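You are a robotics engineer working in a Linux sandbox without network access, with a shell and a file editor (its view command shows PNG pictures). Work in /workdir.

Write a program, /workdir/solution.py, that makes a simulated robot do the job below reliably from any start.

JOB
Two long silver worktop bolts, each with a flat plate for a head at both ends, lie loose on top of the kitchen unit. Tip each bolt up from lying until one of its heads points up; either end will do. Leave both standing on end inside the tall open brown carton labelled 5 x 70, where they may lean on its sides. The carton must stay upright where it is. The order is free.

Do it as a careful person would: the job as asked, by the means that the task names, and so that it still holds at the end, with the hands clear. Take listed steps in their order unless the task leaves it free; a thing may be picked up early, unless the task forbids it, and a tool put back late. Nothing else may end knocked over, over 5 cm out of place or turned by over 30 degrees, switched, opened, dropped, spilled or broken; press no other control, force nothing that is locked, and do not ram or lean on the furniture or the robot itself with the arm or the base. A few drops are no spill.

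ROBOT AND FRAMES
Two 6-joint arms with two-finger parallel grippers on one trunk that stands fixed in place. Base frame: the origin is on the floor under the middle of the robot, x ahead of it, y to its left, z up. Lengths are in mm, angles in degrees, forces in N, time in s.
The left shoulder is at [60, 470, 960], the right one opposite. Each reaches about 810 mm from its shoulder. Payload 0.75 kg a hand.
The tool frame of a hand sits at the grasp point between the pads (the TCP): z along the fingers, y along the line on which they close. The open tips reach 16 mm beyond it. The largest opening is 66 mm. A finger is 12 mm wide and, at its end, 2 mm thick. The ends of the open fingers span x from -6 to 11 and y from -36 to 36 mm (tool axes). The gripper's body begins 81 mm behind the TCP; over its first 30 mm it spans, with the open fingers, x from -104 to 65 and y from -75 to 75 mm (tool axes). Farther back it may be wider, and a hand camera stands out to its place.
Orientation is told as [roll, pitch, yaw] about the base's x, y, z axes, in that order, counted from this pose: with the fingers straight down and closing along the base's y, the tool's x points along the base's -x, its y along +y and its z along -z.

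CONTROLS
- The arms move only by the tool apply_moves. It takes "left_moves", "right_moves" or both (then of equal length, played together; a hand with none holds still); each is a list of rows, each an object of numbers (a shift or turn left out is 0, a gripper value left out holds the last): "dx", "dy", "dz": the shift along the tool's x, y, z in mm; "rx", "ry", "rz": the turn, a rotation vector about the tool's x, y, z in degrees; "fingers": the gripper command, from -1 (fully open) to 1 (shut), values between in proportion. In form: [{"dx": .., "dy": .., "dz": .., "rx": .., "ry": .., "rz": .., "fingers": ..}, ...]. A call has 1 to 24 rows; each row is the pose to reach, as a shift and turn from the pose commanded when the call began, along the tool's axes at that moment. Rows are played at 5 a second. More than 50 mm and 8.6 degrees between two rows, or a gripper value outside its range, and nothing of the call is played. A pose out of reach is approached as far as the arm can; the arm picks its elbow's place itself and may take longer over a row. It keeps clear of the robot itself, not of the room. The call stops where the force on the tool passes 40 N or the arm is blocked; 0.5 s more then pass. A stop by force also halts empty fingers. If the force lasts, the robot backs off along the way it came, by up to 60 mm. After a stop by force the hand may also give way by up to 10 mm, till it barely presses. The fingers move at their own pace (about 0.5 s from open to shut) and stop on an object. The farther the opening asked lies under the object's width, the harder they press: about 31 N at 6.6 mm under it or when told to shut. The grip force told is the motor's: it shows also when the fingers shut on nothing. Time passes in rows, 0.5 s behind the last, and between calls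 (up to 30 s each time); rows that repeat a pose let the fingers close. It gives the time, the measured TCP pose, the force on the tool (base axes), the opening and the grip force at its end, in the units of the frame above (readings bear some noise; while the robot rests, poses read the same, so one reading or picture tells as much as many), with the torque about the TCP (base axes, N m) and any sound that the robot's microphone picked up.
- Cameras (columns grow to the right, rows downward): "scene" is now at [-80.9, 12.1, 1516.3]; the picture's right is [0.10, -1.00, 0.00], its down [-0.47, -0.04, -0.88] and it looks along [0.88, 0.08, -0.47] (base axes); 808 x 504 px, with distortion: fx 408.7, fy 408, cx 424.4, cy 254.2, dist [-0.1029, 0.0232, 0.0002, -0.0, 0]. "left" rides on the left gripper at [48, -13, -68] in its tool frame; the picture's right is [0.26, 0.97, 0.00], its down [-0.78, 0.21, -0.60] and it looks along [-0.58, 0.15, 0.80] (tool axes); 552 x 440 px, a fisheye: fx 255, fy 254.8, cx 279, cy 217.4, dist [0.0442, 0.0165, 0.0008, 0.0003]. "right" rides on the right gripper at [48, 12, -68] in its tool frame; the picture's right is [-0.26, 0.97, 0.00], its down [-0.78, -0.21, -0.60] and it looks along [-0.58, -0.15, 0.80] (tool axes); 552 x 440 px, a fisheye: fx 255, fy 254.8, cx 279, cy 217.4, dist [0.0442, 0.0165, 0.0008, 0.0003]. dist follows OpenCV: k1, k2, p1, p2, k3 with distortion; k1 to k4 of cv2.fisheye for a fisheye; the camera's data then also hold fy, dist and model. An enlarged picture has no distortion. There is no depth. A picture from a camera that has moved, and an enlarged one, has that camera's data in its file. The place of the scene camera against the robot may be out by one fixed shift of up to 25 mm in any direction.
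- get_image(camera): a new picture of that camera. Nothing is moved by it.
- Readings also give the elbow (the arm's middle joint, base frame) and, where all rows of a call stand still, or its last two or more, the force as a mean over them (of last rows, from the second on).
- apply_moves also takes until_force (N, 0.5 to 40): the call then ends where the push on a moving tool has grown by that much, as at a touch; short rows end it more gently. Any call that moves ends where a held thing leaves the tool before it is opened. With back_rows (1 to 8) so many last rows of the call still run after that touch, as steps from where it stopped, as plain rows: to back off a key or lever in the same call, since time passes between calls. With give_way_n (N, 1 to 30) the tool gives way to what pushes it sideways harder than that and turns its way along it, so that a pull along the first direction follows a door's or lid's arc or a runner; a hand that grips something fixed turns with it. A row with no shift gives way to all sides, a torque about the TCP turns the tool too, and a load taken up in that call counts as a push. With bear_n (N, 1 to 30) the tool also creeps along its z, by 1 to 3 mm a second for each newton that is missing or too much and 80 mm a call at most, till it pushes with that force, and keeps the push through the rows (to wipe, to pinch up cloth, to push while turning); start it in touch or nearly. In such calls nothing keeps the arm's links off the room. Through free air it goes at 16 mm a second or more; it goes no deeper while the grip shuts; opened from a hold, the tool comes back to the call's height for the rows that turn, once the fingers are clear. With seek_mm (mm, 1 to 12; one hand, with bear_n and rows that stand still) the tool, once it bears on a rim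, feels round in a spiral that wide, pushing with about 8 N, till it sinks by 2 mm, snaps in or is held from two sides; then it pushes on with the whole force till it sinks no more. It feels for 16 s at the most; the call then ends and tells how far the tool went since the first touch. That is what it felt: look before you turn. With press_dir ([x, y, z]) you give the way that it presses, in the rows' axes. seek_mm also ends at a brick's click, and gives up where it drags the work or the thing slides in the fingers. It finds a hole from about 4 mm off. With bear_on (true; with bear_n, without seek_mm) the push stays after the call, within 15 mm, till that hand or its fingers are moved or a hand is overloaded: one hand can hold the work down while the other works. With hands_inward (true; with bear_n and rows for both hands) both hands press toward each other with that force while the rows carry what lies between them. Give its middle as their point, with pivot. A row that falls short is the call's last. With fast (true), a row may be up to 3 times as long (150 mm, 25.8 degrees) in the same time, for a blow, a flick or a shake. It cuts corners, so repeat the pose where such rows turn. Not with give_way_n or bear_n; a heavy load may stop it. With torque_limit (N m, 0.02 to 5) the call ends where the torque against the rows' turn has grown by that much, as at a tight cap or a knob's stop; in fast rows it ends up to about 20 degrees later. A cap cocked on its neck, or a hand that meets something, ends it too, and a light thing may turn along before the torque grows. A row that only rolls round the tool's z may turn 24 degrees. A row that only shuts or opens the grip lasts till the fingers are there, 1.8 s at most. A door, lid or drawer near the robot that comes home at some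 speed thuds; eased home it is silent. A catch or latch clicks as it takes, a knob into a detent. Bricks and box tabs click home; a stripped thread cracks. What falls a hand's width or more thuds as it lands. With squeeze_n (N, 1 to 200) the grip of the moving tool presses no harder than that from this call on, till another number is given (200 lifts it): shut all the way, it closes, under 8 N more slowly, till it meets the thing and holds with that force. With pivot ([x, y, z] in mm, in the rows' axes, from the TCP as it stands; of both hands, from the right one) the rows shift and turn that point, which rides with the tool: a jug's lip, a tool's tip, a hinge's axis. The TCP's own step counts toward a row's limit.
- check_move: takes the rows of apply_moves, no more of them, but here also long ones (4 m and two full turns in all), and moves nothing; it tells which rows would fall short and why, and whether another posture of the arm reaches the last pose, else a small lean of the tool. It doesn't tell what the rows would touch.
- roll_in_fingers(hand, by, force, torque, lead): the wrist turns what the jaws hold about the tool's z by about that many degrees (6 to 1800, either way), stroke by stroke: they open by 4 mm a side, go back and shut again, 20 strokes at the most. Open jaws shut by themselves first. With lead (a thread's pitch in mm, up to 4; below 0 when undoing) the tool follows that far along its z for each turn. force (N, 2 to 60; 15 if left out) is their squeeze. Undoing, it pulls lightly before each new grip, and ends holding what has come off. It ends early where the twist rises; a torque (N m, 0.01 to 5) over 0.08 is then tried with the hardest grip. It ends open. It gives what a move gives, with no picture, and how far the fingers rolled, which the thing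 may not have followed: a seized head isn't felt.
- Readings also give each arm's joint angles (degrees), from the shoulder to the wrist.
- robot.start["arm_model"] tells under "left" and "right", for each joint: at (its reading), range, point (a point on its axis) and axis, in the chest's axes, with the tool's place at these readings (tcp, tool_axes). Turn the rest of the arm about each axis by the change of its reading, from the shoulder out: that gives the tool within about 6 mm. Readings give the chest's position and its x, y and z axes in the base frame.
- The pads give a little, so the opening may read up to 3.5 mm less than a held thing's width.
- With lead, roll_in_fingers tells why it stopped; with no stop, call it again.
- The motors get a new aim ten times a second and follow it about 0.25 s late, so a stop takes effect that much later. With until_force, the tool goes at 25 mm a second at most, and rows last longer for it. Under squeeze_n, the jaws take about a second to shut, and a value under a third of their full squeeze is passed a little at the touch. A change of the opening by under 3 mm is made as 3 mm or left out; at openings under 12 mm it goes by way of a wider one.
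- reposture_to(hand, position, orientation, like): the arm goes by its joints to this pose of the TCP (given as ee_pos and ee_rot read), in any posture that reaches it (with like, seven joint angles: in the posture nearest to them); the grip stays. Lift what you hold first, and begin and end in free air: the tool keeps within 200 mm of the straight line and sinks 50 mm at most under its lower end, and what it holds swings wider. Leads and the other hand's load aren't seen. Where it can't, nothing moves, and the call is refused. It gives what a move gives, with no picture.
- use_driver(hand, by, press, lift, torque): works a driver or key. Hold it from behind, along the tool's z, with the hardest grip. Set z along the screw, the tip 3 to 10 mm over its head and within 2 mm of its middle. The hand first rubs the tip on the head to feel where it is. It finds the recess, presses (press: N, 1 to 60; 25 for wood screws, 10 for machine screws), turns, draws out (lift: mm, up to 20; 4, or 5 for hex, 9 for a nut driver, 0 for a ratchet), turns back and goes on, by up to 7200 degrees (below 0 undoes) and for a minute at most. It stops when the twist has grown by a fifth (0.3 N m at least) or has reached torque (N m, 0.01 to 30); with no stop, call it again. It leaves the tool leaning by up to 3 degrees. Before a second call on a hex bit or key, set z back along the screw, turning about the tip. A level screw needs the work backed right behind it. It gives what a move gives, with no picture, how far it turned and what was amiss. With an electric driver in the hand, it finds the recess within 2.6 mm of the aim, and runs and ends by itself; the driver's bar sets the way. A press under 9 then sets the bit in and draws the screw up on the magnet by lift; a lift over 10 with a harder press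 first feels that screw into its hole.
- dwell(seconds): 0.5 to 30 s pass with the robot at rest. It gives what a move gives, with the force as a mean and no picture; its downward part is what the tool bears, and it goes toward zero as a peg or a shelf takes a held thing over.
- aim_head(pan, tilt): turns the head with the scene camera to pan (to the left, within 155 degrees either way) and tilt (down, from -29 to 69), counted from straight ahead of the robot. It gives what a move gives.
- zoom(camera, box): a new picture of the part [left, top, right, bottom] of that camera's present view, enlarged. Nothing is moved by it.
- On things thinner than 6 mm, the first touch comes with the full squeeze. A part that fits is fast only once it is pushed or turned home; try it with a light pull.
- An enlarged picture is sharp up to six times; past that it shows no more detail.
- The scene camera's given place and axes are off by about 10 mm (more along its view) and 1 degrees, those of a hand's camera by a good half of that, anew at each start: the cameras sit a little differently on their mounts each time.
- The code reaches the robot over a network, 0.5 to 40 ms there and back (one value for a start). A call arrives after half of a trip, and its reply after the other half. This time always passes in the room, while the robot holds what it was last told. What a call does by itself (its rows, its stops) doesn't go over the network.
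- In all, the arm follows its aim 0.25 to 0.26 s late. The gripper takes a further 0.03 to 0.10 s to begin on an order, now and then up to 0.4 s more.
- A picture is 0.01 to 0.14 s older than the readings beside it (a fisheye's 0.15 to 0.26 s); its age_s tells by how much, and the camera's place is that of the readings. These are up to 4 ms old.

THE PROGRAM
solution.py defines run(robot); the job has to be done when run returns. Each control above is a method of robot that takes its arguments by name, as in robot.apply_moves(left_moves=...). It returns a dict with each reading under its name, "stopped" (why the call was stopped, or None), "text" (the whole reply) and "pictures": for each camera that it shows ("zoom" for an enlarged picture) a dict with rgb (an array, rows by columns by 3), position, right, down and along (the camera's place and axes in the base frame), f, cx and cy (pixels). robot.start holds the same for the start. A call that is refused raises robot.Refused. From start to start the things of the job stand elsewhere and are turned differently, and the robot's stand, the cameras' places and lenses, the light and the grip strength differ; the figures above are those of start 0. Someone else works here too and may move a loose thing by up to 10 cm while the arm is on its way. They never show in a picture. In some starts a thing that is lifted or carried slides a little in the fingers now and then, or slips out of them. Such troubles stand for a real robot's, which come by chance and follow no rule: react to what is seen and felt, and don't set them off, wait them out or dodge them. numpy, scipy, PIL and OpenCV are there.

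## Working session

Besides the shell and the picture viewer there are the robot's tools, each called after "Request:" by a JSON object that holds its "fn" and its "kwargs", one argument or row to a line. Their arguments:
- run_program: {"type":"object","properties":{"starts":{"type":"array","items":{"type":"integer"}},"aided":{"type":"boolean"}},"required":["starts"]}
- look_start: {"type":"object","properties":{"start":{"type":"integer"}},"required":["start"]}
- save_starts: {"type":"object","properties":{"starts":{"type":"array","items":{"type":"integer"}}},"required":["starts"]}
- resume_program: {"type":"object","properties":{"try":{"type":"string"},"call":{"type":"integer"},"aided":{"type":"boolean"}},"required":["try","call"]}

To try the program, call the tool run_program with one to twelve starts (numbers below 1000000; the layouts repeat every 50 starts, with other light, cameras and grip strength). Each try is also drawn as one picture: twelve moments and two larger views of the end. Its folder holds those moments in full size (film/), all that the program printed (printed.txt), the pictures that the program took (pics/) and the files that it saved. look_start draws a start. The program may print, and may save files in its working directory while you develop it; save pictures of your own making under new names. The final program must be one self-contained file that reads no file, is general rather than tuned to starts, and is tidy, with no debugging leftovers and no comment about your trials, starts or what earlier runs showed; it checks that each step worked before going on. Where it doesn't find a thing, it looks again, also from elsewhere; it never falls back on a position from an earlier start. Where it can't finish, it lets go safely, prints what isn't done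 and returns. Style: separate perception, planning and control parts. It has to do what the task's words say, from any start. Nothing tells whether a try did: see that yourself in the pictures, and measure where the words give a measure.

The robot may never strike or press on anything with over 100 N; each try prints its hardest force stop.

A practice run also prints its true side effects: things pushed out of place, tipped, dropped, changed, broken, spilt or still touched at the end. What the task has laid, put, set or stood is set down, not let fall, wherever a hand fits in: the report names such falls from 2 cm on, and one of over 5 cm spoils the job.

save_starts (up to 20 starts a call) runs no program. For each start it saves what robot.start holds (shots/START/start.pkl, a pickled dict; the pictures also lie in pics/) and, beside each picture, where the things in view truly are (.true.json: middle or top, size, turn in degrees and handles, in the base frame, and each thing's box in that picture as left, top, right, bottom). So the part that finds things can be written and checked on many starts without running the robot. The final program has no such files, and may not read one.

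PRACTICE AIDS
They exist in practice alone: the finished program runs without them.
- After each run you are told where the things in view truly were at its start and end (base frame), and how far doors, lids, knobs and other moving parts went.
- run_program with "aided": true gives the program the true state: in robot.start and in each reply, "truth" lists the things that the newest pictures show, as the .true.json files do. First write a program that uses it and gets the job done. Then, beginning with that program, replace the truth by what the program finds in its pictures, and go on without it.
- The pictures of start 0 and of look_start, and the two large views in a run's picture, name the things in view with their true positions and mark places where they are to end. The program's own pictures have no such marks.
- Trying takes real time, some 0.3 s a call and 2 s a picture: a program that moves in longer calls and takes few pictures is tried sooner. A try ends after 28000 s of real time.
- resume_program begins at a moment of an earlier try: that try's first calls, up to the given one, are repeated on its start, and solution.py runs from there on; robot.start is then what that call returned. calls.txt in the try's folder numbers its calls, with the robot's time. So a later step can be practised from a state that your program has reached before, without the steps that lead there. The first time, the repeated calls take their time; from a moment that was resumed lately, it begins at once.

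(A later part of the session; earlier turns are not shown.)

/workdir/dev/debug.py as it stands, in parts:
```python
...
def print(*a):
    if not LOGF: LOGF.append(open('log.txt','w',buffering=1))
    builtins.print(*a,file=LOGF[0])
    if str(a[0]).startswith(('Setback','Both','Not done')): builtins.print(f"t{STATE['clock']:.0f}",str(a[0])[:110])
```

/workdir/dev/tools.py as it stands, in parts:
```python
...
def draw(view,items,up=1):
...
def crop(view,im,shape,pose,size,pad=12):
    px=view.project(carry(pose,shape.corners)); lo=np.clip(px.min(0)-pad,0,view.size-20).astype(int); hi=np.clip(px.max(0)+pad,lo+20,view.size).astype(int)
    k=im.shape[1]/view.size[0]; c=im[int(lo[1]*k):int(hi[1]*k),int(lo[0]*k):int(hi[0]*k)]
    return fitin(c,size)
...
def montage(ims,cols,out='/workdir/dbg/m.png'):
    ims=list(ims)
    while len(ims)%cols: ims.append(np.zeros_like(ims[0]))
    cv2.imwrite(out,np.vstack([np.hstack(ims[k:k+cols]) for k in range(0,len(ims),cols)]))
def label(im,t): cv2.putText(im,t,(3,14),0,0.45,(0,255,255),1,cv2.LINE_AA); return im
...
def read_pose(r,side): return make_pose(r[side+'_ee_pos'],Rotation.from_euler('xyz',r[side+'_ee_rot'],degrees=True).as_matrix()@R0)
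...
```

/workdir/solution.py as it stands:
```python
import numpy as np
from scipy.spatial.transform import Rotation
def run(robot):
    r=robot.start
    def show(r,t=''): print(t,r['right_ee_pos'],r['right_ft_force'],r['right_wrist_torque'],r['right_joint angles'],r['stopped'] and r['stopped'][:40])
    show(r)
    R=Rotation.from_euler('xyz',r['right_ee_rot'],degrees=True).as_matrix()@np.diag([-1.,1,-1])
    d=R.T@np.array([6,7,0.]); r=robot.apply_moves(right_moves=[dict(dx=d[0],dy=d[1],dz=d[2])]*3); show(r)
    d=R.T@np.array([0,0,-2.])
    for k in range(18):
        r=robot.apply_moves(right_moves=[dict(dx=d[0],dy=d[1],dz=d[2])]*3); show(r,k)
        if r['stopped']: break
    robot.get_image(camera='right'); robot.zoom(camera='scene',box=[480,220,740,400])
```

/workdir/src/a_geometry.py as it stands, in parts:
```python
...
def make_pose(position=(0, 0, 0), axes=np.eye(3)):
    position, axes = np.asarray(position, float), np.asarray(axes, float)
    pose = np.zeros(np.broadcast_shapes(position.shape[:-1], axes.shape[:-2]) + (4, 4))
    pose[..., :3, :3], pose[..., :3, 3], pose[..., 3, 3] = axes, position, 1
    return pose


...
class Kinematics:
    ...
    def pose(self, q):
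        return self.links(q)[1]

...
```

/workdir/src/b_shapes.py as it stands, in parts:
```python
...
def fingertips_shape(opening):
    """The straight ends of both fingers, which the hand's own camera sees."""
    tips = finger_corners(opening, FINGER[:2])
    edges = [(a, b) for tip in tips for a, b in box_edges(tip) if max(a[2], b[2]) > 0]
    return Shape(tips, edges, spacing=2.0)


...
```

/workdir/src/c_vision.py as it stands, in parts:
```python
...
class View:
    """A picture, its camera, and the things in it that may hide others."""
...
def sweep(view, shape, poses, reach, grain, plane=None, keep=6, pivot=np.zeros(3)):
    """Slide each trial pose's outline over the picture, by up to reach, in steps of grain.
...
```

View /workdir/dbg/m.png

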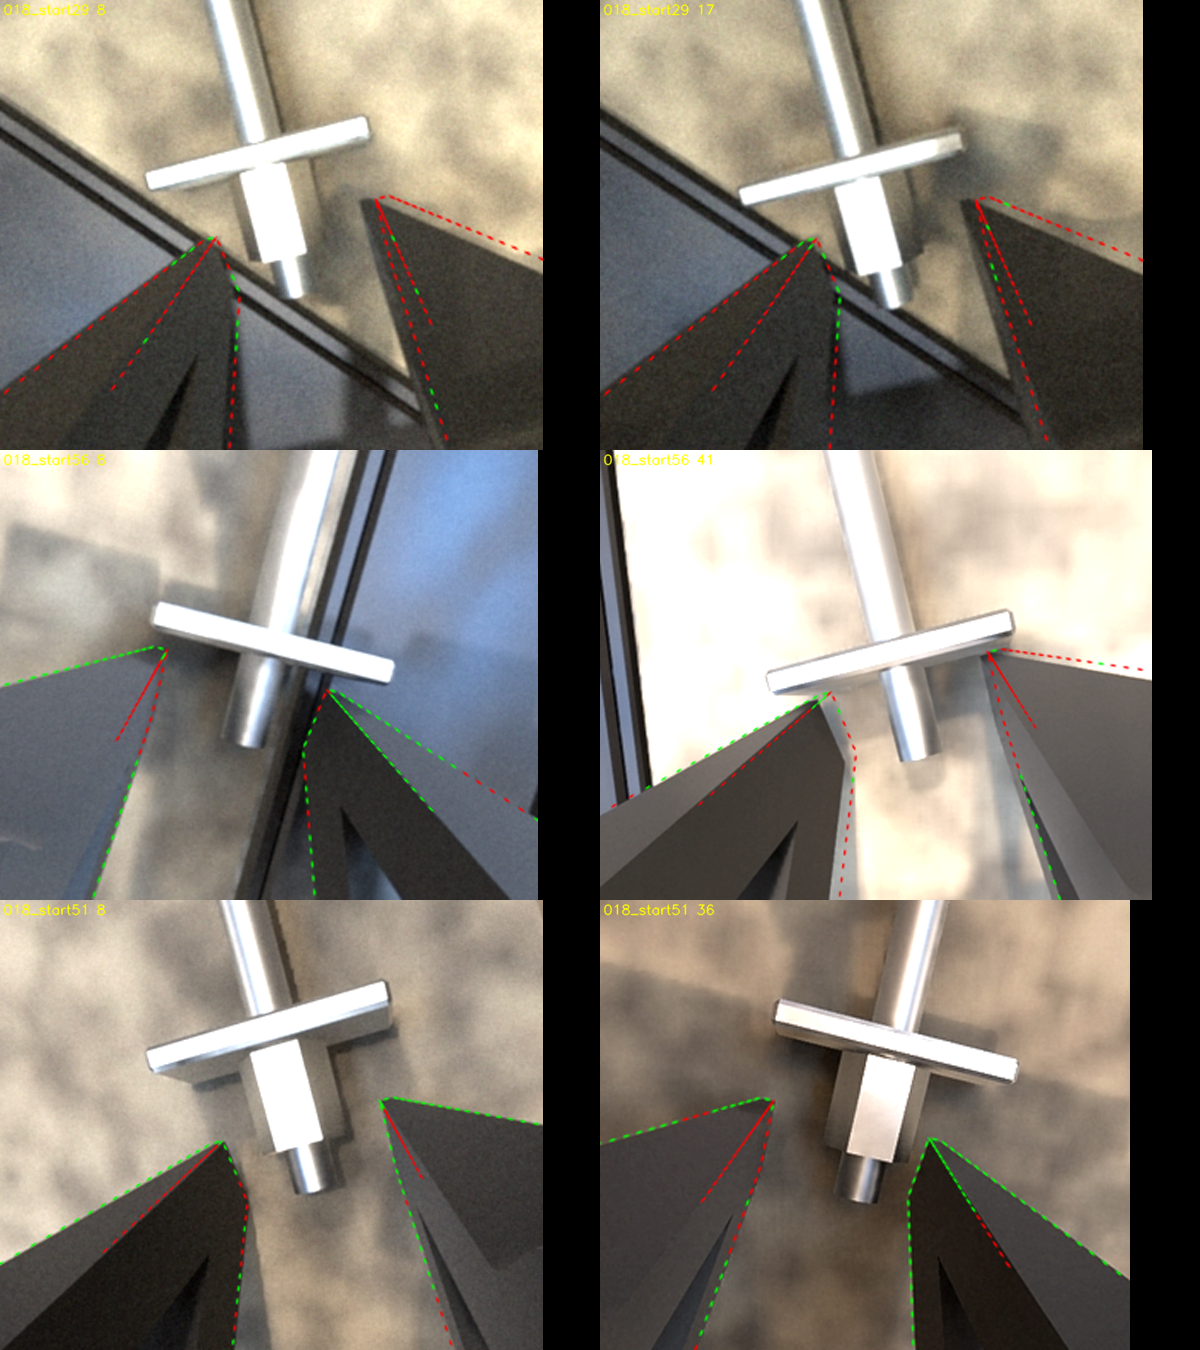

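```bash
cd /workdir/dev && cat > t30.py <<'E'
from tools import *
ims=[]
tips=fingertips_shape(66)
for s in map(int,sys.argv[1:]):
    st=pickle.load(open(f'../shots/{s}/start.pkl','rb'))
    for side in ('left','right'):
        v=View(st['pictures'][side]); v.pose=inv(read_pose(st,side))@v.pose
        seeds=[make_pose(d*v.pose[:3,2]) for d in range(-12,13,3)]
        fits=sorted([Fit(tips,[v],p,[5,5,5,.5,.5,.5],np.eye(4)) for p in sweep(v,tips,seeds,14,.5,None,4)],key=lambda f:-f.support)
        print(s,side,' | '.join(f'{f.score:.2f} {-f.pose[:3,3].round(1)}' for f in fits))
        v.rgb=(255*(v.rgb/255.)**0.55).astype(np.uint8)
        ims.append(label(crop(v,draw(v,[(tips,fits[0].pose)],3),tips,fits[0].pose,(900,360)),f'{s} {side} {fits[0].score:.2f}'))
montage(ims[:8],2)
E
python t30.py 29 6 1 2 $(seq 3 28)
```

```text
29 left 0.72 [-4.9 -1.4  2.6] | 0.72 [-4.9 -1.4  2.6] | 0.72 [-4.9 -1.4  2.6] | 0.72 [-4.9 -1.4  2.6]
29 right 0.53 [4.6 1.8 4.8] | 0.51 [4.5 1.7 5.1] | 0.48 [3.3 0.4 7.8] | 0.40 [ 0.2 -2.3 12.9]
6 left 0.67 [-2.7  4.1  0.9] | 0.67 [-2.7  4.1  0.9] | 0.67 [-2.7  4.1  0.9] | 0.51 [-5.2  7.4  8.7]
6 right 0.70 [-8.  -7.2  1.4] | 0.70 [-8.  -7.2  1.4] | 0.70 [-8.  -7.2  1.4] | 0.63 [-7.  -5.9 -1.9]
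1 left 0.70 [-1.3  0.7  0.1] | 0.70 [-1.3  0.7  0.1] | 0.70 [-1.3  0.7  0.1] | 0.46 [-4.1  3.3  5.7]
1 right 0.73 [ 4.3  6.  -4.4] | 0.56 [2.  3.5 0.6] | 0.56 [2.  3.5 0.5] | 0.47 [-1.2  0.3  7.1]
2 left 0.71 [ 3.3 -2.8 -3.1] | 0.71 [ 3.3 -2.8 -3.1] | 0.71 [ 3.3 -2.8 -3.1] | 0.71 [ 3.3 -2.8 -3.1]
2 right 0.72 [ 2.8 -4.9 -4.3] | 0.72 [ 2.8 -4.9 -4.3] | 0.55 [-0.4 -7.5  2. ] | 0.55 [-0.5 -7.5  1.9]
3 left 0.72 [ 0.7 -0.6 -0.6] | 0.72 [ 0.7 -0.6 -0.6] | 0.72 [ 0.7 -0.6 -0.6] | 0.53 [-1.7  2.2  5.2]
3 right 0.70 [ 3.4  4.1 -8.8] | 0.70 [ 3.4  4.1 -8.8] | 0.54 [ 1.3  1.3 -2.4] | 0.42 [-1.2 -0.7  1.6]
4 left 0.77 [-2.4 -0.2  0.4] | 0.77 [-2.4 -0.2  0.4] | 0.77 [-2.4 -0.2  0.4] | 0.77 [-2.4 -0.2  0.4]
4 right 0.73 [ 1.3 -9.8  2.3] | 0.73 [ 1.3 -9.8  2.3] | 0.73 [ 1.3 -9.8  2.3] | 0.47 [-2.6 -7.2 10.6]
5 left 0.74 [-4.3  0.5  1.4] | 0.74 [-4.3  0.5  1.4] | 0.74 [-4.3  0.5  1.4] | 0.74 [-4.3  0.5  1.4]
5 right 0.73 [-4.8 -3.  -5.8] | 0.64 [-7.  -6.1  1.7] | 0.64 [-7.  -6.   1.7] | 0.64 [-7.  -6.1  1.7]
6 left 0.67 [-2.7  4.1  0.9] | 0.67 [-2.7  4.1  0.9] | 0.67 [-2.7  4.1  0.9] | 0.51 [-5.2  7.4  8.7]
6 right 0.70 [-8.  -7.2  1.4] | 0.70 [-8.  -7.2  1.4] | 0.70 [-8.  -7.2  1.4] | 0.63 [-7.  -5.9 -1.9]
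7 left 0.59 [ 3.7 -1.  -4.1] | 0.59 [ 3.7 -1.  -4.1] | 0.59 [ 3.7 -1.  -4.1] | 0.43 [ 2.9  0.  -1.5]
7 right 0.70 [ 0.1  4.  -2.8] | 0.70 [ 0.1  4.  -2.8] | 0.70 [ 0.1  4.  -2.8] | 0.56 [-2.2  1.   3.5]
8 left 0.67 [ 4.4  1.  -3.6] | 0.67 [ 4.4  1.  -3.6] | 0.67 [ 4.4  1.  -3.6] | 0.67 [ 4.4  1.  -3.6]
8 right 0.73 [ 2.1  0.7 -2.5] | 0.73 [ 2.1  0.7 -2.5] | 0.73 [ 2.1  0.7 -2.5] | 0.53 [-0.8 -1.8  2.7]
9 left 0.69 [-3.7  0.7  1.5] | 0.69 [-3.7  0.7  1.5] | 0.69 [-3.7  0.7  1.5] | 0.69 [-3.7  0.7  1.5]
9 right 0.79 [ 5.5 -2.6 -8.6] | 0.79 [ 5.5 -2.6 -8.6] | 0.60 [ 0.8 -0.5  1.1] | 0.60 [ 0.8 -0.5  1.1]
10 left 0.71 [ 2.1 -4.  -2.5] | 0.71 [ 2.1 -4.  -2.5] | 0.60 [ 1.2 -2.8  0.1] | 0.56 [-0.3 -1.3  3. ]
10 right 0.72 [ 0.3 -1.8 -5.1] | 0.72 [ 0.3 -1.8 -5.1] | 0.58 [-2.5 -4.7  1.9] | 0.58 [-2.5 -4.7  1.9]
11 left 0.69 [-4.7  6.3  1.4] | 0.69 [-4.7  6.3  1.4] | 0.69 [-4.7  6.3  1.4] | 0.69 [-4.7  6.3  1.4]
11 right 0.65 [ 3.5 -4.8  4.9] | 0.65 [ 3.5 -4.8  4.9] | 0.65 [ 3.5 -4.8  4.9] | 0.49 [ 0.2 -7.6 10.9]
12 left 0.69 [ 5.2 -5.3 -7.5] | 0.69 [ 5.2 -5.3 -7.5] | 0.41 [ 1.6 -1.5  0.4] | 0.39 [ 0.3 -0.3  2.9]
12 right 0.70 [-8.1  0.6 12.6] | 0.70 [-8.1  0.6 12.6] | 0.55 [-6.9 -0.2  8.7] | 0.42 [-4.4  5.1  4.1]
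13 left 0.73 [ 2.1  4.2 -3.2] | 0.73 [ 2.1  4.2 -3.2] | 0.73 [ 2.1  4.2 -3.2] | 0.73 [ 2.1  4.2 -3.2]
13 right 0.72 [-7.8  1.   7.8] | 0.72 [-7.8  1.   7.8] | 0.72 [-7.8  1.   7.8] | 0.46 [-3.6  5.7 -2.5]
14 left 0.70 [11.  -5.1 -1.6] | 0.70 [11.  -5.1 -1.6] | 0.41 [ 8.  -2.4  3.2] | 0.37 [5.3 0.  7.9]
14 right 0.78 [ 1.2 -5.  -1.9] | 0.78 [ 1.2 -5.  -1.9] | 0.78 [ 1.2 -5.  -1.9] | 0.50 [-3.2 -2.7  7.4]
15 left 0.68 [ 8.4  3.5 -2. ] | 0.68 [ 8.4  3.5 -2. ] | 0.68 [ 8.4  3.5 -2. ] | 0.68 [ 8.4  3.5 -2. ]
15 right 0.68 [8.9 0.1 1.6] | 0.50 [ 6.  -2.4  6.8] | 0.50 [ 6.  -2.4  6.8] | 0.44 [ 5.2 -3.1  8.4]
16 left 0.77 [-4.7  5.5  3.4] | 0.77 [-4.7  5.5  3.4] | 0.77 [-4.7  5.5  3.4] | 0.77 [-4.7  5.5  3.3]
16 right 0.74 [-3.  -2.5  2.5] | 0.74 [-3.  -2.5  2.5] | 0.74 [-3.  -2.5  2.5] | 0.74 [-3.  -2.5  2.5]
17 left 0.68 [ 7.3 -0.6 -2.5] | 0.68 [ 7.3 -0.6 -2.5] | 0.68 [ 7.3 -0.6 -2.5] | 0.40 [ 2.3 -2.5  6.5]
17 right 0.65 [-1.1 -1.9  8.4] | 0.65 [-1.1 -1.9  8.4] | 0.65 [-1.1 -1.9  8.4] | 0.65 [-1.1 -1.9  8.4]
18 left 0.72 [-8.2  1.4 10.8] | 0.72 [-8.2  1.4 10.8] | 0.46 [-5.4 -2.2  2.8] | 0.44 [-4.1 -3.2  1.1]
18 right 0.77 [-1.7 -4.2 -3.3] | 0.77 [-1.7 -4.2 -3.3] | 0.77 [-1.7 -4.2 -3.3] | 0.60 [-4.6 -7.5  5.2]
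19 left 0.74 [-1.8  4.5 -0.3] | 0.74 [-1.8  4.5 -0.3] | 0.74 [-1.8  4.5 -0.3] | 0.74 [-1.8  4.5 -0.3]
19 right 0.74 [-2.9  4.9  4.2] | 0.74 [-2.9  4.9  4.2] | 0.74 [-2.9  4.9  4.2] | 0.57 [-4.8  1.9  9.9]
20 left 0.68 [-8.5  5.1  6.7] | 0.59 [-8.2  4.7  5.6] | 0.59 [-8.1  4.5  5.2] | 0.52 [-6.8  2.7  1. ]
20 right 0.74 [-0.3  1.   1.7] | 0.74 [-0.3  1.   1.7] | 0.74 [-0.3  1.   1.7] | 0.54 [-2.9 -1.9  7.5]
21 left 0.70 [-8.9  1.3 10.8] | 0.70 [-8.9  1.3 10.8] | 0.38 [-4.  -4.4 -1.2] | 0.37 [-4.8 -3.5  0.8]
21 right 0.68 [-5.4  0.4  0.6] | 0.68 [-5.4  0.4  0.6] | 0.58 [-7.5 -2.8  7.9] | 0.55 [-6.5 -1.3  4.3]
22 left 0.64 [-0.6  3.3 -5.7] | 0.64 [-0.6  3.3 -5.7] | 0.54 [-1.7  4.6 -2.3] | 0.54 [-3.1  6.3  2.2]
22 right 0.73 [-7.8  2.  -1.9] | 0.73 [-7.8  2.  -1.9] | 0.64 [-10.   -1.5   5.8] | 0.64 [-10.   -1.5   5.8]
23 left 0.65 [-0.5  1.3  5.5] | 0.64 [-0.3  1.1  4.9] | 0.64 [-0.3  1.1  4.9] | 0.52 [-3.2  4.1 11. ]
23 right 0.72 [-0.5 -4.7  8.5] | 0.72 [-0.5 -4.7  8.5] | 0.68 [-0.4 -4.6  8.1] | 0.51 [ 1.7 -1.9  2.3]
24 left 0.73 [-2.2 -0.1  5.8] | 0.73 [-2.2 -0.1  5.8] | 0.73 [-2.2 -0.1  5.8] | 0.73 [-2.2 -0.1  5.8]
24 right 0.73 [-1.3 -0.1  5.8] | 0.73 [-1.3 -0.1  5.8] | 0.73 [-1.3 -0.1  5.8] | 0.73 [-1.3 -0.1  5.8]
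25 left 0.75 [2.  1.6 1.7] | 0.75 [2.  1.6 1.7] | 0.75 [2.  1.6 1.7] | 0.75 [2.  1.6 1.7]
25 right 0.73 [-5.8  7.9  9.5] | 0.59 [-4.1  7.2  4.8] | 0.59 [-4.1  7.2  4.8] | 0.45 [-6.6  4.2 10.9]
26 left 0.68 [-0.6 -2.2  5. ] | 0.68 [-0.6 -2.2  5. ] | 0.68 [-0.6 -2.2  5. ] | 0.68 [-0.6 -2.3  4.9]
26 right 0.71 [ 5.5  4.9 -1.4] | 0.51 [2.9 2.5 3.5] | 0.51 [2.8 2.5 3.5] | 0.45 [0.5 0.2 8.4]
27 left 0.67 [-1.9 -1.9 -0.7] | 0.67 [-1.9 -1.9 -0.7] | 0.53 [-4.   1.1  5.6] | 0.52 [-3.  -0.3  2.7]
27 right 0.71 [-0.1  2.1  2.2] | 0.71 [-0.1  2.1  2.2] | 0.71 [-0.1  2.1  2.2] | 0.58 [-2.2 -1.   8.5]
28 left 0.63 [-0.2 -1.7 -5. ] | 0.63 [-0.2 -1.7 -5. ] | 0.46 [-2.3  1.2  1.3] | 0.44 [-1.3 -0.1 -1.5]
28 right 0.67 [-6.2 -0.9  6. ] | 0.67 [-6.2 -0.9  6. ] | 0.67 [-6.2 -0.9  6. ] | 0.44 [-3.8  1.7  1. ]
```

View /workdir/dbg/m.png

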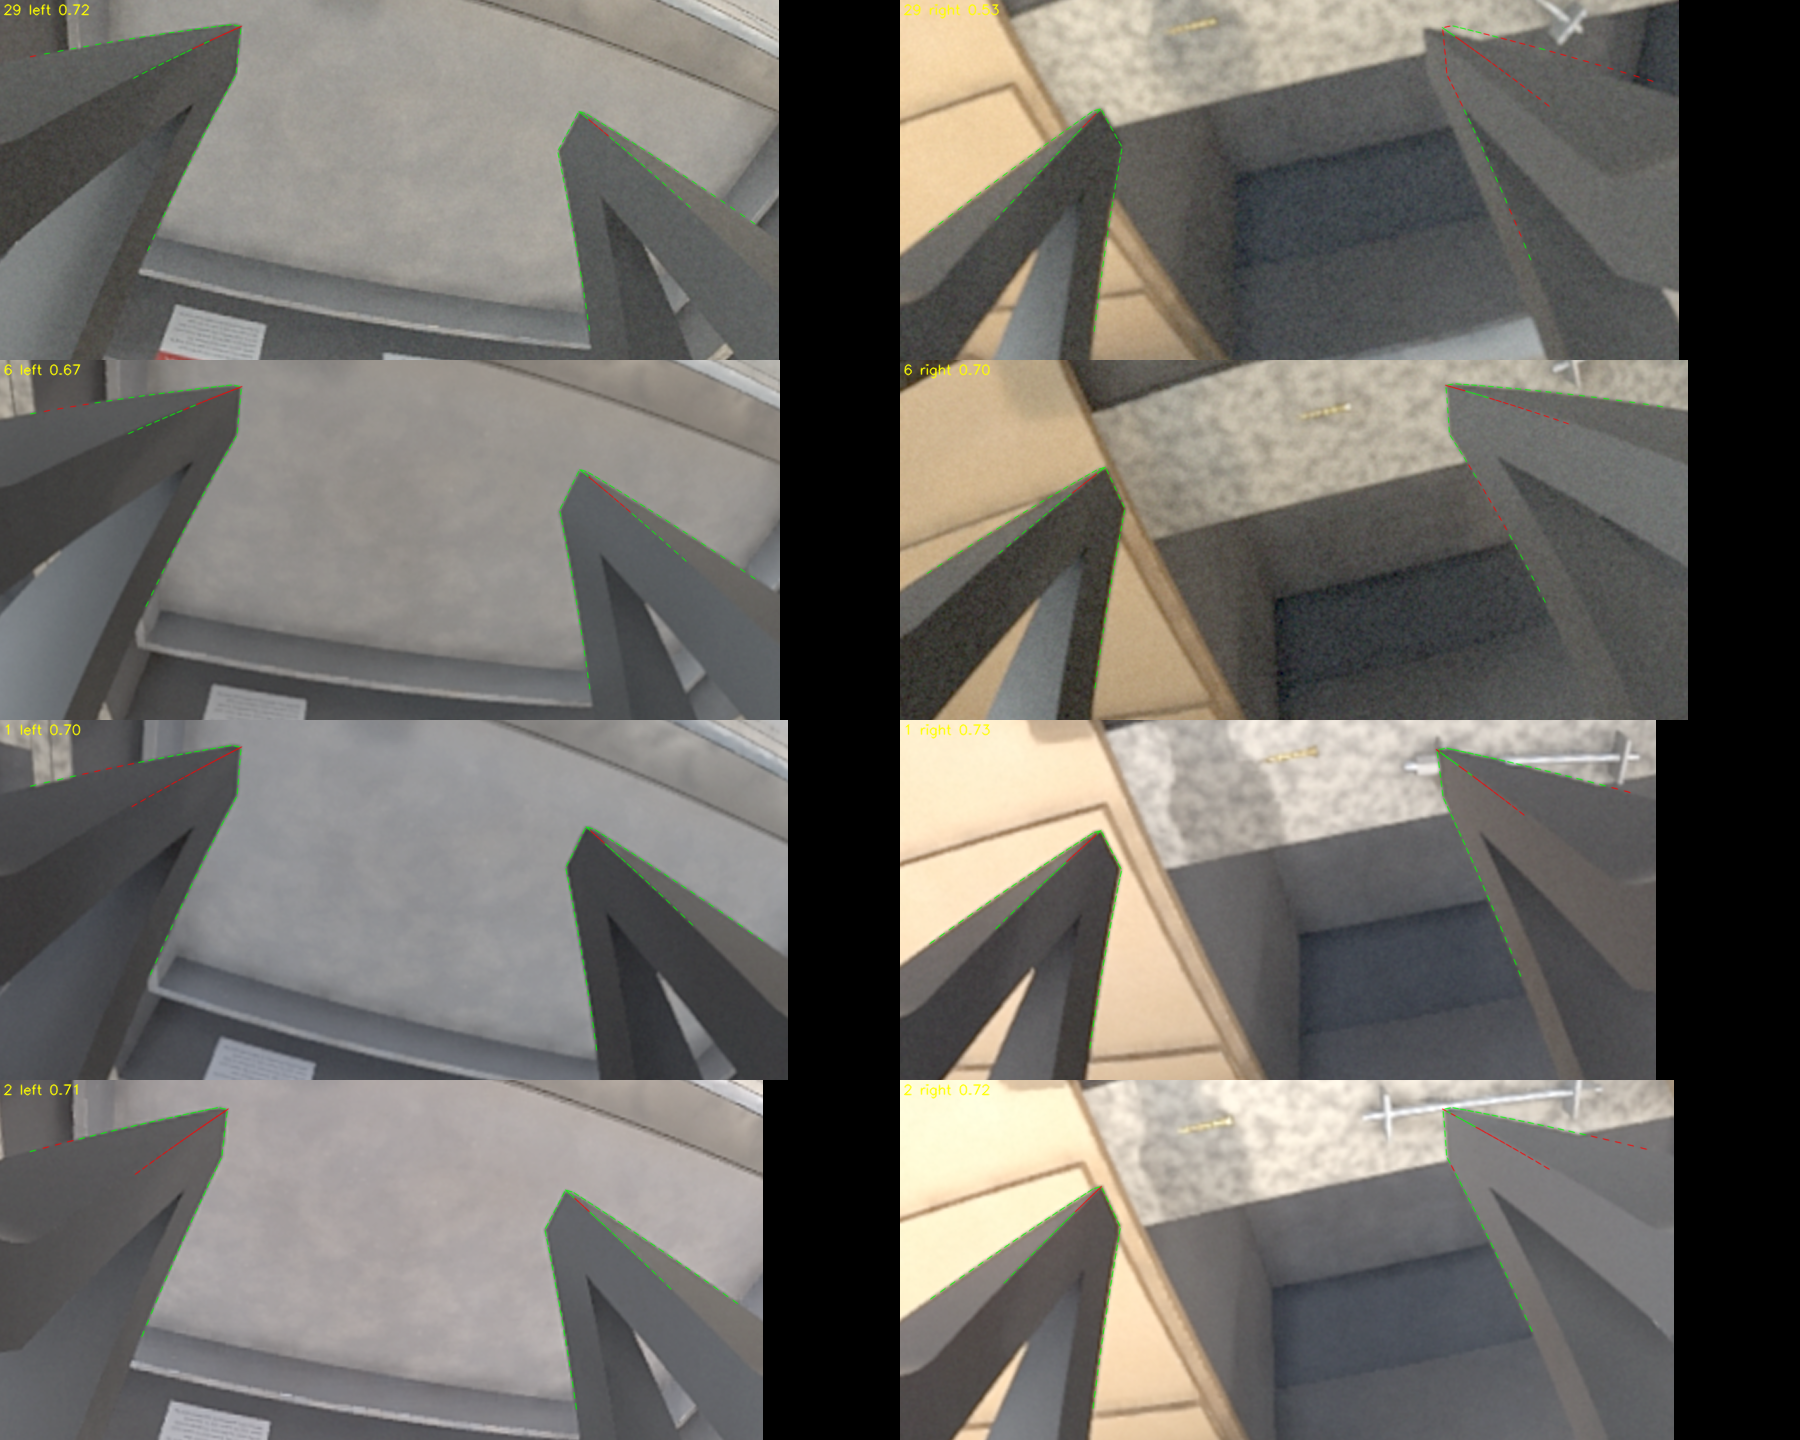

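```bash
cd /workdir && wc -l src/*.py dev/debug.py && cat build.sh
```

```text
  157 src/a_geometry.py
  183 src/b_shapes.py
  238 src/c_vision.py
  207 src/d_finders.py
  235 src/d_sight.py
  355 src/e_planning.py
  136 src/f_control.py
  381 src/h_job.py
   32 dev/debug.py
 1924 total
#!/bin/sh
# debug build (default) or final build
cd /workdir
if [ "$1" = final ]; then cat src/*.py | grep -v '#DBG$' > solution.py; else cat src/*.py dev/debug.py > solution.py; fi
python -m py_compile solution.py && rm -rf __pycache__
```

```bash
cd /workdir && cat src/h_job.py
```

```text
# ======================================================================================
# The job
# ======================================================================================

MOST_SETBACKS = 20
MOST_SEARCHES = 3       # for a bolt that is neither lying on the unit nor in the carton
MOST_TROUBLES = 4       # with one grip, after which the bolt is laid down and taken afresh
GOOD_SIGHT = 0.4        # the share of a held bolt that the head must see to guide it alone
PRESS = 2.5             # how far below the expected touch the fingertips are aimed

Hold = namedtuple("Hold", "arm end held passed troubles", defaults=(False, 0))


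class Job:
    """Fetches the bolts one by one, checks every step, and starts afresh after a setback."""

    def __init__(self, robot):
        self.failures = (Setback, robot.Refused, np.linalg.LinAlgError)
        self.arms = [Arm(robot, "left"), Arm(robot, "right")]
        self.cameras = Cameras(robot, self.arms)
        self.planner = Planner(self.arms)
        self.hold = None
        self.ways_out = {}      # for a hand in a tight place: the poses that lead out of it
        self.places = []        # where bolts have lain
        self.failed_grips = []
        self.lookouts = []
        self.searches = 0

    def run(self):
        for _ in range(MOST_SETBACKS):
            try:
                if self.work():
                    print("Both bolts stand in the carton.")
                    return
                break
            except self.failures as setback:
                print(f"Setback: {setback}.")
                if self.hold:
                    self.hold = self.hold._replace(troubles=self.hold.troubles + 1)
                SETBACKS.append(setback) #DBG
                if len(SETBACKS) > 9: break #DBG
        self.give_up()

    def work(self):
        """Carry on from whatever state things are in. False if a bolt is nowhere to be found."""
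        self.back_out()
        if self.hold:
            self.find_carton()
        while self.searches < MOST_SEARCHES:
            if self.hold:
                self.deliver()
                continue
            self.survey()
            if len(self.planner.standing) == BOLTS:
                return True
            if self.planner.lying:
                self.fetch()
            else:
                self.searches += 1
        return False

    def give_up(self):
        """Lay down what is held, take the hands away, and say what is left undone."""
        for step in (self.back_out, self.lay_down, self.back_out, self.go_home):
            try:
                step()
            except self.failures as setback:
                print(f"Setback: {setback}.")
        print(f"Not done: {len(self.planner.standing)} of {BOLTS} bolts stand in the carton.")
        if self.hold:
            print("One bolt is still held, as there is no safe place for it.")

    def holds(self, arm):
        return self.hold is not None and self.hold.arm is arm

    def back_out(self):
        """Leave any tight place the way that was noted for it, and see what is still held."""
        if self.hold and not self.hold.arm.pinches:
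            print("The bolt has slipped out of the fingers.")
            self.hold = None
        while self.ways_out:
            arm, poses = self.ways_out.popitem()
            if not self.holds(arm) and arm.opening < GRIP_OPENING - 4:
                arm.grip(GRIP_OPENING)
            arm.glide(*poses)

    def travel(self, arm, pose=None, more=()):
        """Swing an arm to a pose, or home."""
        arm.twist = np.zeros(3)
        goal = arm.home if pose is None else arm.joints_for(pose)
        if np.abs(goal - arm.aim).max() > 1:
            held = self.hold.held if self.holds(arm) else None
            arm.swing(self.planner.route(arm, goal, held, more))

    def go_home(self):
        for arm in self.arms:
            self.travel(arm)

    def find_carton(self):
        """See that the carton is still where it was, or else find it anew."""
        planner = self.planner
        before = planner.carton
        carton = None if before is None else self.cameras.carton_still_at(before)
        if carton is None:
            self.go_home()
            carton = self.cameras.find_carton()
        planner.standing = [carton @ inv(before) @ pose for pose in planner.standing]
        planner.carton, planner.head_eyes = carton, self.cameras.head_eyes

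    def survey(self):
        """Account for both bolts: on the unit or, failing that, in the carton."""
        planner = self.planner
        self.go_home()
        self.find_carton()
        planner.lying = self.cameras.find_lying_bolts(planner.carton, planner.lying,
                                                      BOLTS - len(planner.standing))
        if len(planner.lying) + len(planner.standing) < BOLTS:
            self.look_inside()
            self.go_home()

    def look_inside(self):
        """Count the bolts in the carton with a hand's camera."""
        planner, lenses = self.planner, self.cameras.lenses
        worth, pose, arm = max((planner.lookout(arm, lenses[arm], self.lookouts) + (arm,)
                                for arm in self.arms if not self.holds(arm)),
                               key=lambda lookout: lookout[0])
        print("lookout", arm.side, round(worth, 2)) #DBG
        if worth == -np.inf:
            raise Setback("no hand can look into the carton")
        self.lookouts.append(carry(pose, lenses[arm].eye[None])[0])
        self.travel(planner.other(arm))
        arm.open_on_the_way(FULL_OPENING)
        self.travel(arm, pose)
        unaccounted = BOLTS - len(planner.lying) - bool(self.hold)
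        seen = self.cameras.bolts_in_carton(arm, planner.carton, unaccounted)
        if seen or not self.hold:
            planner.standing = seen

    def fetch(self):
        """Take a lying bolt by a stub and lift it."""
        planner = self.planner
        pick = planner.next_pick(self.failed_grips)
        if pick is None:
            raise Setback("no bolt lies within reach")
        _, arm, bolt, end, grip = pick
        print("pick", arm.side, end, round(pick.worth, 2), offset(grip, stub_grip(end))[3:]) #DBG
        doubt = (22 if arm.shift.any() else 50) + 10 * min(len(self.failed_grips), 3)
        self.failed_grips.append(bolt @ grip)
        self.approach(arm, bolt, end, grip, doubt)
        if self.cameras.bolt_has_gone(bolt, planner.carton):
            arm.shift = planner.other(arm).shift.copy()
            raise Setback("the bolt has been moved")
        if not planner.other(arm).shift.any():
            planner.other(arm).shift = arm.shift.copy()
        self.pinch(arm, bolt, end, grip)
        planner.lying = [pose for pose in planner.lying if pose is not bolt]
        self.places.append(bolt)
        self.hold = Hold(arm, end, inv(arm.pose) @ bolt)
        self.ways_out.pop(arm)
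        arm.glide(*way_up(bolt, end, grip), step=10)
        self.see_hold()
        self.failed_grips.pop()

    def approach(self, arm, bolt, end, grip, doubt, others=()):
        """Bring a hand to where it sees the whole bolt, and put its pose right by that."""
        arm.open_on_the_way(FULL_OPENING)
        self.travel(arm, way_in(bolt, end, grip)[0], [(BOLT, bolt)])
        self.cameras.bolt_before_hand(arm, bolt, end, doubt, 8, others)

    def pinch(self, arm, bolt, end, grip, giver=()):
        """Close in on a stub, looking again at each step, and shut the fingers on it.

        The bolt lies on the unit, unless the body of a giving arm is told.
        """
        def look():
            self.cameras.bolt_before_hand(arm, bolt, end, 6, 3, giver)

        far, near, close, there = way_in(bolt, end, grip)
        up = unit(np.cross(bolt[:3, 0], np.cross(-there[:3, 2], bolt[:3, 0])))
        outward = end * bolt[:3, 0]
        self.ways_out[arm] = [near, far]
        arm.open_on_the_way(GRIP_OPENING)
        arm.glide(near)
        look()
        target = moved(there, -PRESS * up - 1.5 * outward)
        for _ in range(4):
            arm.glide(close, step=10)
            arm.settle()
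            look()
            arm.glide(target, step=6)
            if giver:
                arm.settle()
            else:
                arm.relax()
            look()
            miss = arm.pose[:3, 3] - there[:3, 3]
            print("pinch miss: out, up, aside", np.round([miss @ outward, miss @ up, miss @ there[:3, 1]], 1)) #DBG
            if -4 < miss @ outward < 2 and -7 < miss @ up < 2 and abs(miss @ there[:3, 1]) < 4.5:
                arm.grip(0)
                print("opening", arm.opening) #DBG
                if arm.pinches:
                    return
                arm.grip(GRIP_OPENING)
                miss = -4 * outward
            target = moved(target, -0.5 * miss)
        raise Setback("the fingers did not get hold of the stub")

    def see_hold(self):
        """Note how the bolt sits in the fingers."""
        arm, end, held = self.hold[:3]
        seen = self.cameras.bolt_in_hand(arm, held, end, [(CARTON, self.planner.carton)])
        print("held", offset(inv(seen), stub_grip(end))) #DBG
        self.hold = self.hold._replace(held=seen)

    def check_hold(self):
        """It is a setback if the bolt has slid or swung in the fingers."""
        before = self.hold
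        self.see_hold()
        plates = [carry(hold.held, PLATE_X[hold.end] * X[None]) for hold in (before, self.hold)]
        if (np.linalg.norm(plates[1] - plates[0]) > 5
                or angle_between(before.held[:3, 0], self.hold.held[:3, 0]) > 12):
            raise Setback("the bolt has slid in the fingers")
        self.hold = before

    def deliver(self):
        """Take the held bolt one stage on: into the carton, to the other hand, or back down."""
        arm, end, held, passed, troubles = self.hold
        plan = self.planner.placing(arm, held, end)
        by_other = -np.inf if passed else self.planner.worth_by_other(arm, end)
        print("deliver", arm.side, round(plan.worth, 2), round(by_other, 2)) #DBG
        best = max(plan.worth, by_other)
        if best == -np.inf or hangs_loose(held, end) or troubles >= MOST_TROUBLES:
            self.lay_down()
            raise Setback("the bolt had to be laid down again")
        if plan.worth < by_other:
            self.hand_over()
        else:
            self.place(plan)

    def lay_down(self):
        """Lay a held bolt back on the unit, if need be with the hand that took it up."""
        if not self.hold:
            return
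        if self.hold.passed and self.way_to_lay_down() is None:
            self.hand_over()
        arm, path = self.hold.arm, self.way_to_lay_down()
        if path is None:
            raise Setback("there is no place to lay the bolt down")
        self.travel(self.planner.other(arm))
        self.travel(arm, path[0])
        arm.glide(*path[1:-1], step=10)
        self.let_go(path[-1])

    def way_to_lay_down(self):
        return self.planner.laying(self.hold.arm, self.hold.held, self.hold.end, self.places)

    def let_go(self, away):
        """Open the fingers from a bolt that has been set down, and draw the hand back to away."""
        arm, self.hold = self.hold.arm, None
        self.ways_out = {arm: [away]}
        arm.relax()
        self.back_out()

    def hand_over(self):
        """Pass the bolt to the other hand, which takes the stub at its free end."""
        giver, end, held = self.hold[:3]
        taker = self.planner.other(giver)
        self.travel(taker)
        worth, bolt, grip = self.planner.handover(giver, held, end)
        if worth == -np.inf:
            self.hold = self.hold._replace(passed=True)
            raise Setback("the hands find no place to meet")
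        self.travel(giver, bolt @ inv(held))
        giver.settle()
        self.check_hold()
        bolt = giver.pose @ held
        others = giver.body()
        self.approach(taker, bolt, -end, grip, 25, others)
        self.pinch(taker, bolt, -end, grip, others)
        self.hold = Hold(taker, -end, inv(taker.pose) @ bolt, passed=True)
        self.ways_out = {giver: [way_off(bolt, end, inv(held))]}
        self.back_out()
        self.travel(giver, None, [(BOLT, bolt)])
        self.see_hold()

    def post_watcher(self, plan):
        """Bring the free hand to where its camera sees the placing. None if it can't get there."""
        arm, held, planner = self.hold.arm, self.hold.held, self.planner
        watcher = planner.other(arm)
        worth, pose = planner.watch_post(watcher, self.cameras.lenses[watcher], held, plan)
        print("watch post", round(worth, 2), pose[:3, 3]) #DBG
        if worth == -np.inf:
            return None
        watcher.open_on_the_way(FULL_OPENING)
        self.travel(watcher, pose, [(BOLT, arm.pose @ held)])
        self.cameras.carton_before_hand(watcher, planner.carton, arm.body())
        return watcher

    def gauge(self, watcher, shift, turn):
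        """Put the arm's pose right by where its bolt is seen. False if it isn't seen."""
        arm, end, held = self.hold[:3]
        carton = self.planner.carton
        seen = self.cameras.bolt_over_carton(arm, held, end, carton, shift, turn, watcher)
        if seen is not None:
            arm.correct(seen @ inv(held))
            truth_check(self.planner.carton, seen) #DBG
        return seen is not None

    def check_and_gauge(self, watcher, shift, turn):
        """Make sure of the bolt, both in the fingers and against the carton."""
        self.check_hold()
        if not self.gauge(watcher, shift, turn):
            raise Setback("the held bolt is not to be seen over the carton")

    def foot_miss(self, goal):
        """How far the held bolt's foot is from where it would be with the hand at goal."""
        arm, end, held = self.hold[:3]
        print("   foot miss", ((arm.pose - goal) @ held @ np.r_[-end * BOLT_HALF * X, 1])[:3]) #DBG
        return ((arm.pose - goal) @ held @ np.r_[-end * BOLT_HALF * X, 1])[:3]

    def place(self, plan):
        """Lower the held bolt into the carton, stand it on the floor and let go."""
        arm, end, held = self.hold[:3]
        planner = self.planner
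        self.travel(planner.other(arm))
        self.travel(arm, plan.beside)
        hard_to_see = plan.sight < GOOD_SIGHT or self.hold.troubles > 1
        watcher = self.post_watcher(plan) if hard_to_see else None
        self.check_and_gauge(watcher, 25, 8)
        plan = planner.placing(arm, held, end, 1, plan.side)
        if plan.worth == -np.inf:
            raise Setback("the carton is out of reach after all")
        print("placing", round(plan.worth, 2), "sight", round(plan.sight, 2), "side", plan.side, "foot", carry(inv(planner.carton) @ plan.bolt, -end * BOLT_HALF * X[None]), "up", end * (inv(planner.carton) @ plan.bolt)[:3, 0] * 135) #DBG
        arm.glide(plan.beside)
        arm.settle(3)
        self.ways_out[arm] = [plan.beside]
        for _ in range(4):
            arm.glide(plan.above)
            arm.settle()
            self.check_and_gauge(watcher, 8, 2)
            miss = np.linalg.norm(self.foot_miss(plan.above)[:2])
            if miss < 3:
                break
        if miss > 6:
            raise Setback("the bolt does not come to rest over the carton's mouth")
        self.ways_out[arm] = [plan.inside[0], plan.above, plan.beside]
        arm.glide(*plan.inside, step=7)
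        self.gauge(watcher, 8, 2)
        self.foot_miss(plan.inside[-1]) #DBG
        self.ways_out[arm].insert(0, plan.inside[1])
        arm.glide(*plan.down, step=8)
        self.gauge(watcher, 5, 1)
        if 3 < self.foot_miss(plan.down[-1])[2] < 9:
            arm.glide(plan.down[-1], step=5)
            arm.settle()
        if self.foot_miss(plan.down[-1])[2] > 6:
            planner.jams.append(plan.bolt)
            self.back_out()
            self.look_inside()
            raise Setback("the bolt does not get down to the carton's floor")
        planner.standing.append(arm.pose @ held)
        self.let_go(plan.away)
        self.lookouts = []
        expected = len(planner.standing)
        for _ in range(3):
            self.look_inside()
            if len(planner.standing) >= expected:
                return
            print("Setback: DEBUG count fell short") #DBG
        raise Setback("the bolt is not to be seen in the carton")


def run(robot):
    robot = Spy(robot) #DBG
    try: #DBG
        return Job(robot).run() #DBG
    finally: #DBG
        dump(robot) #DBG
    Job(robot).run()
```

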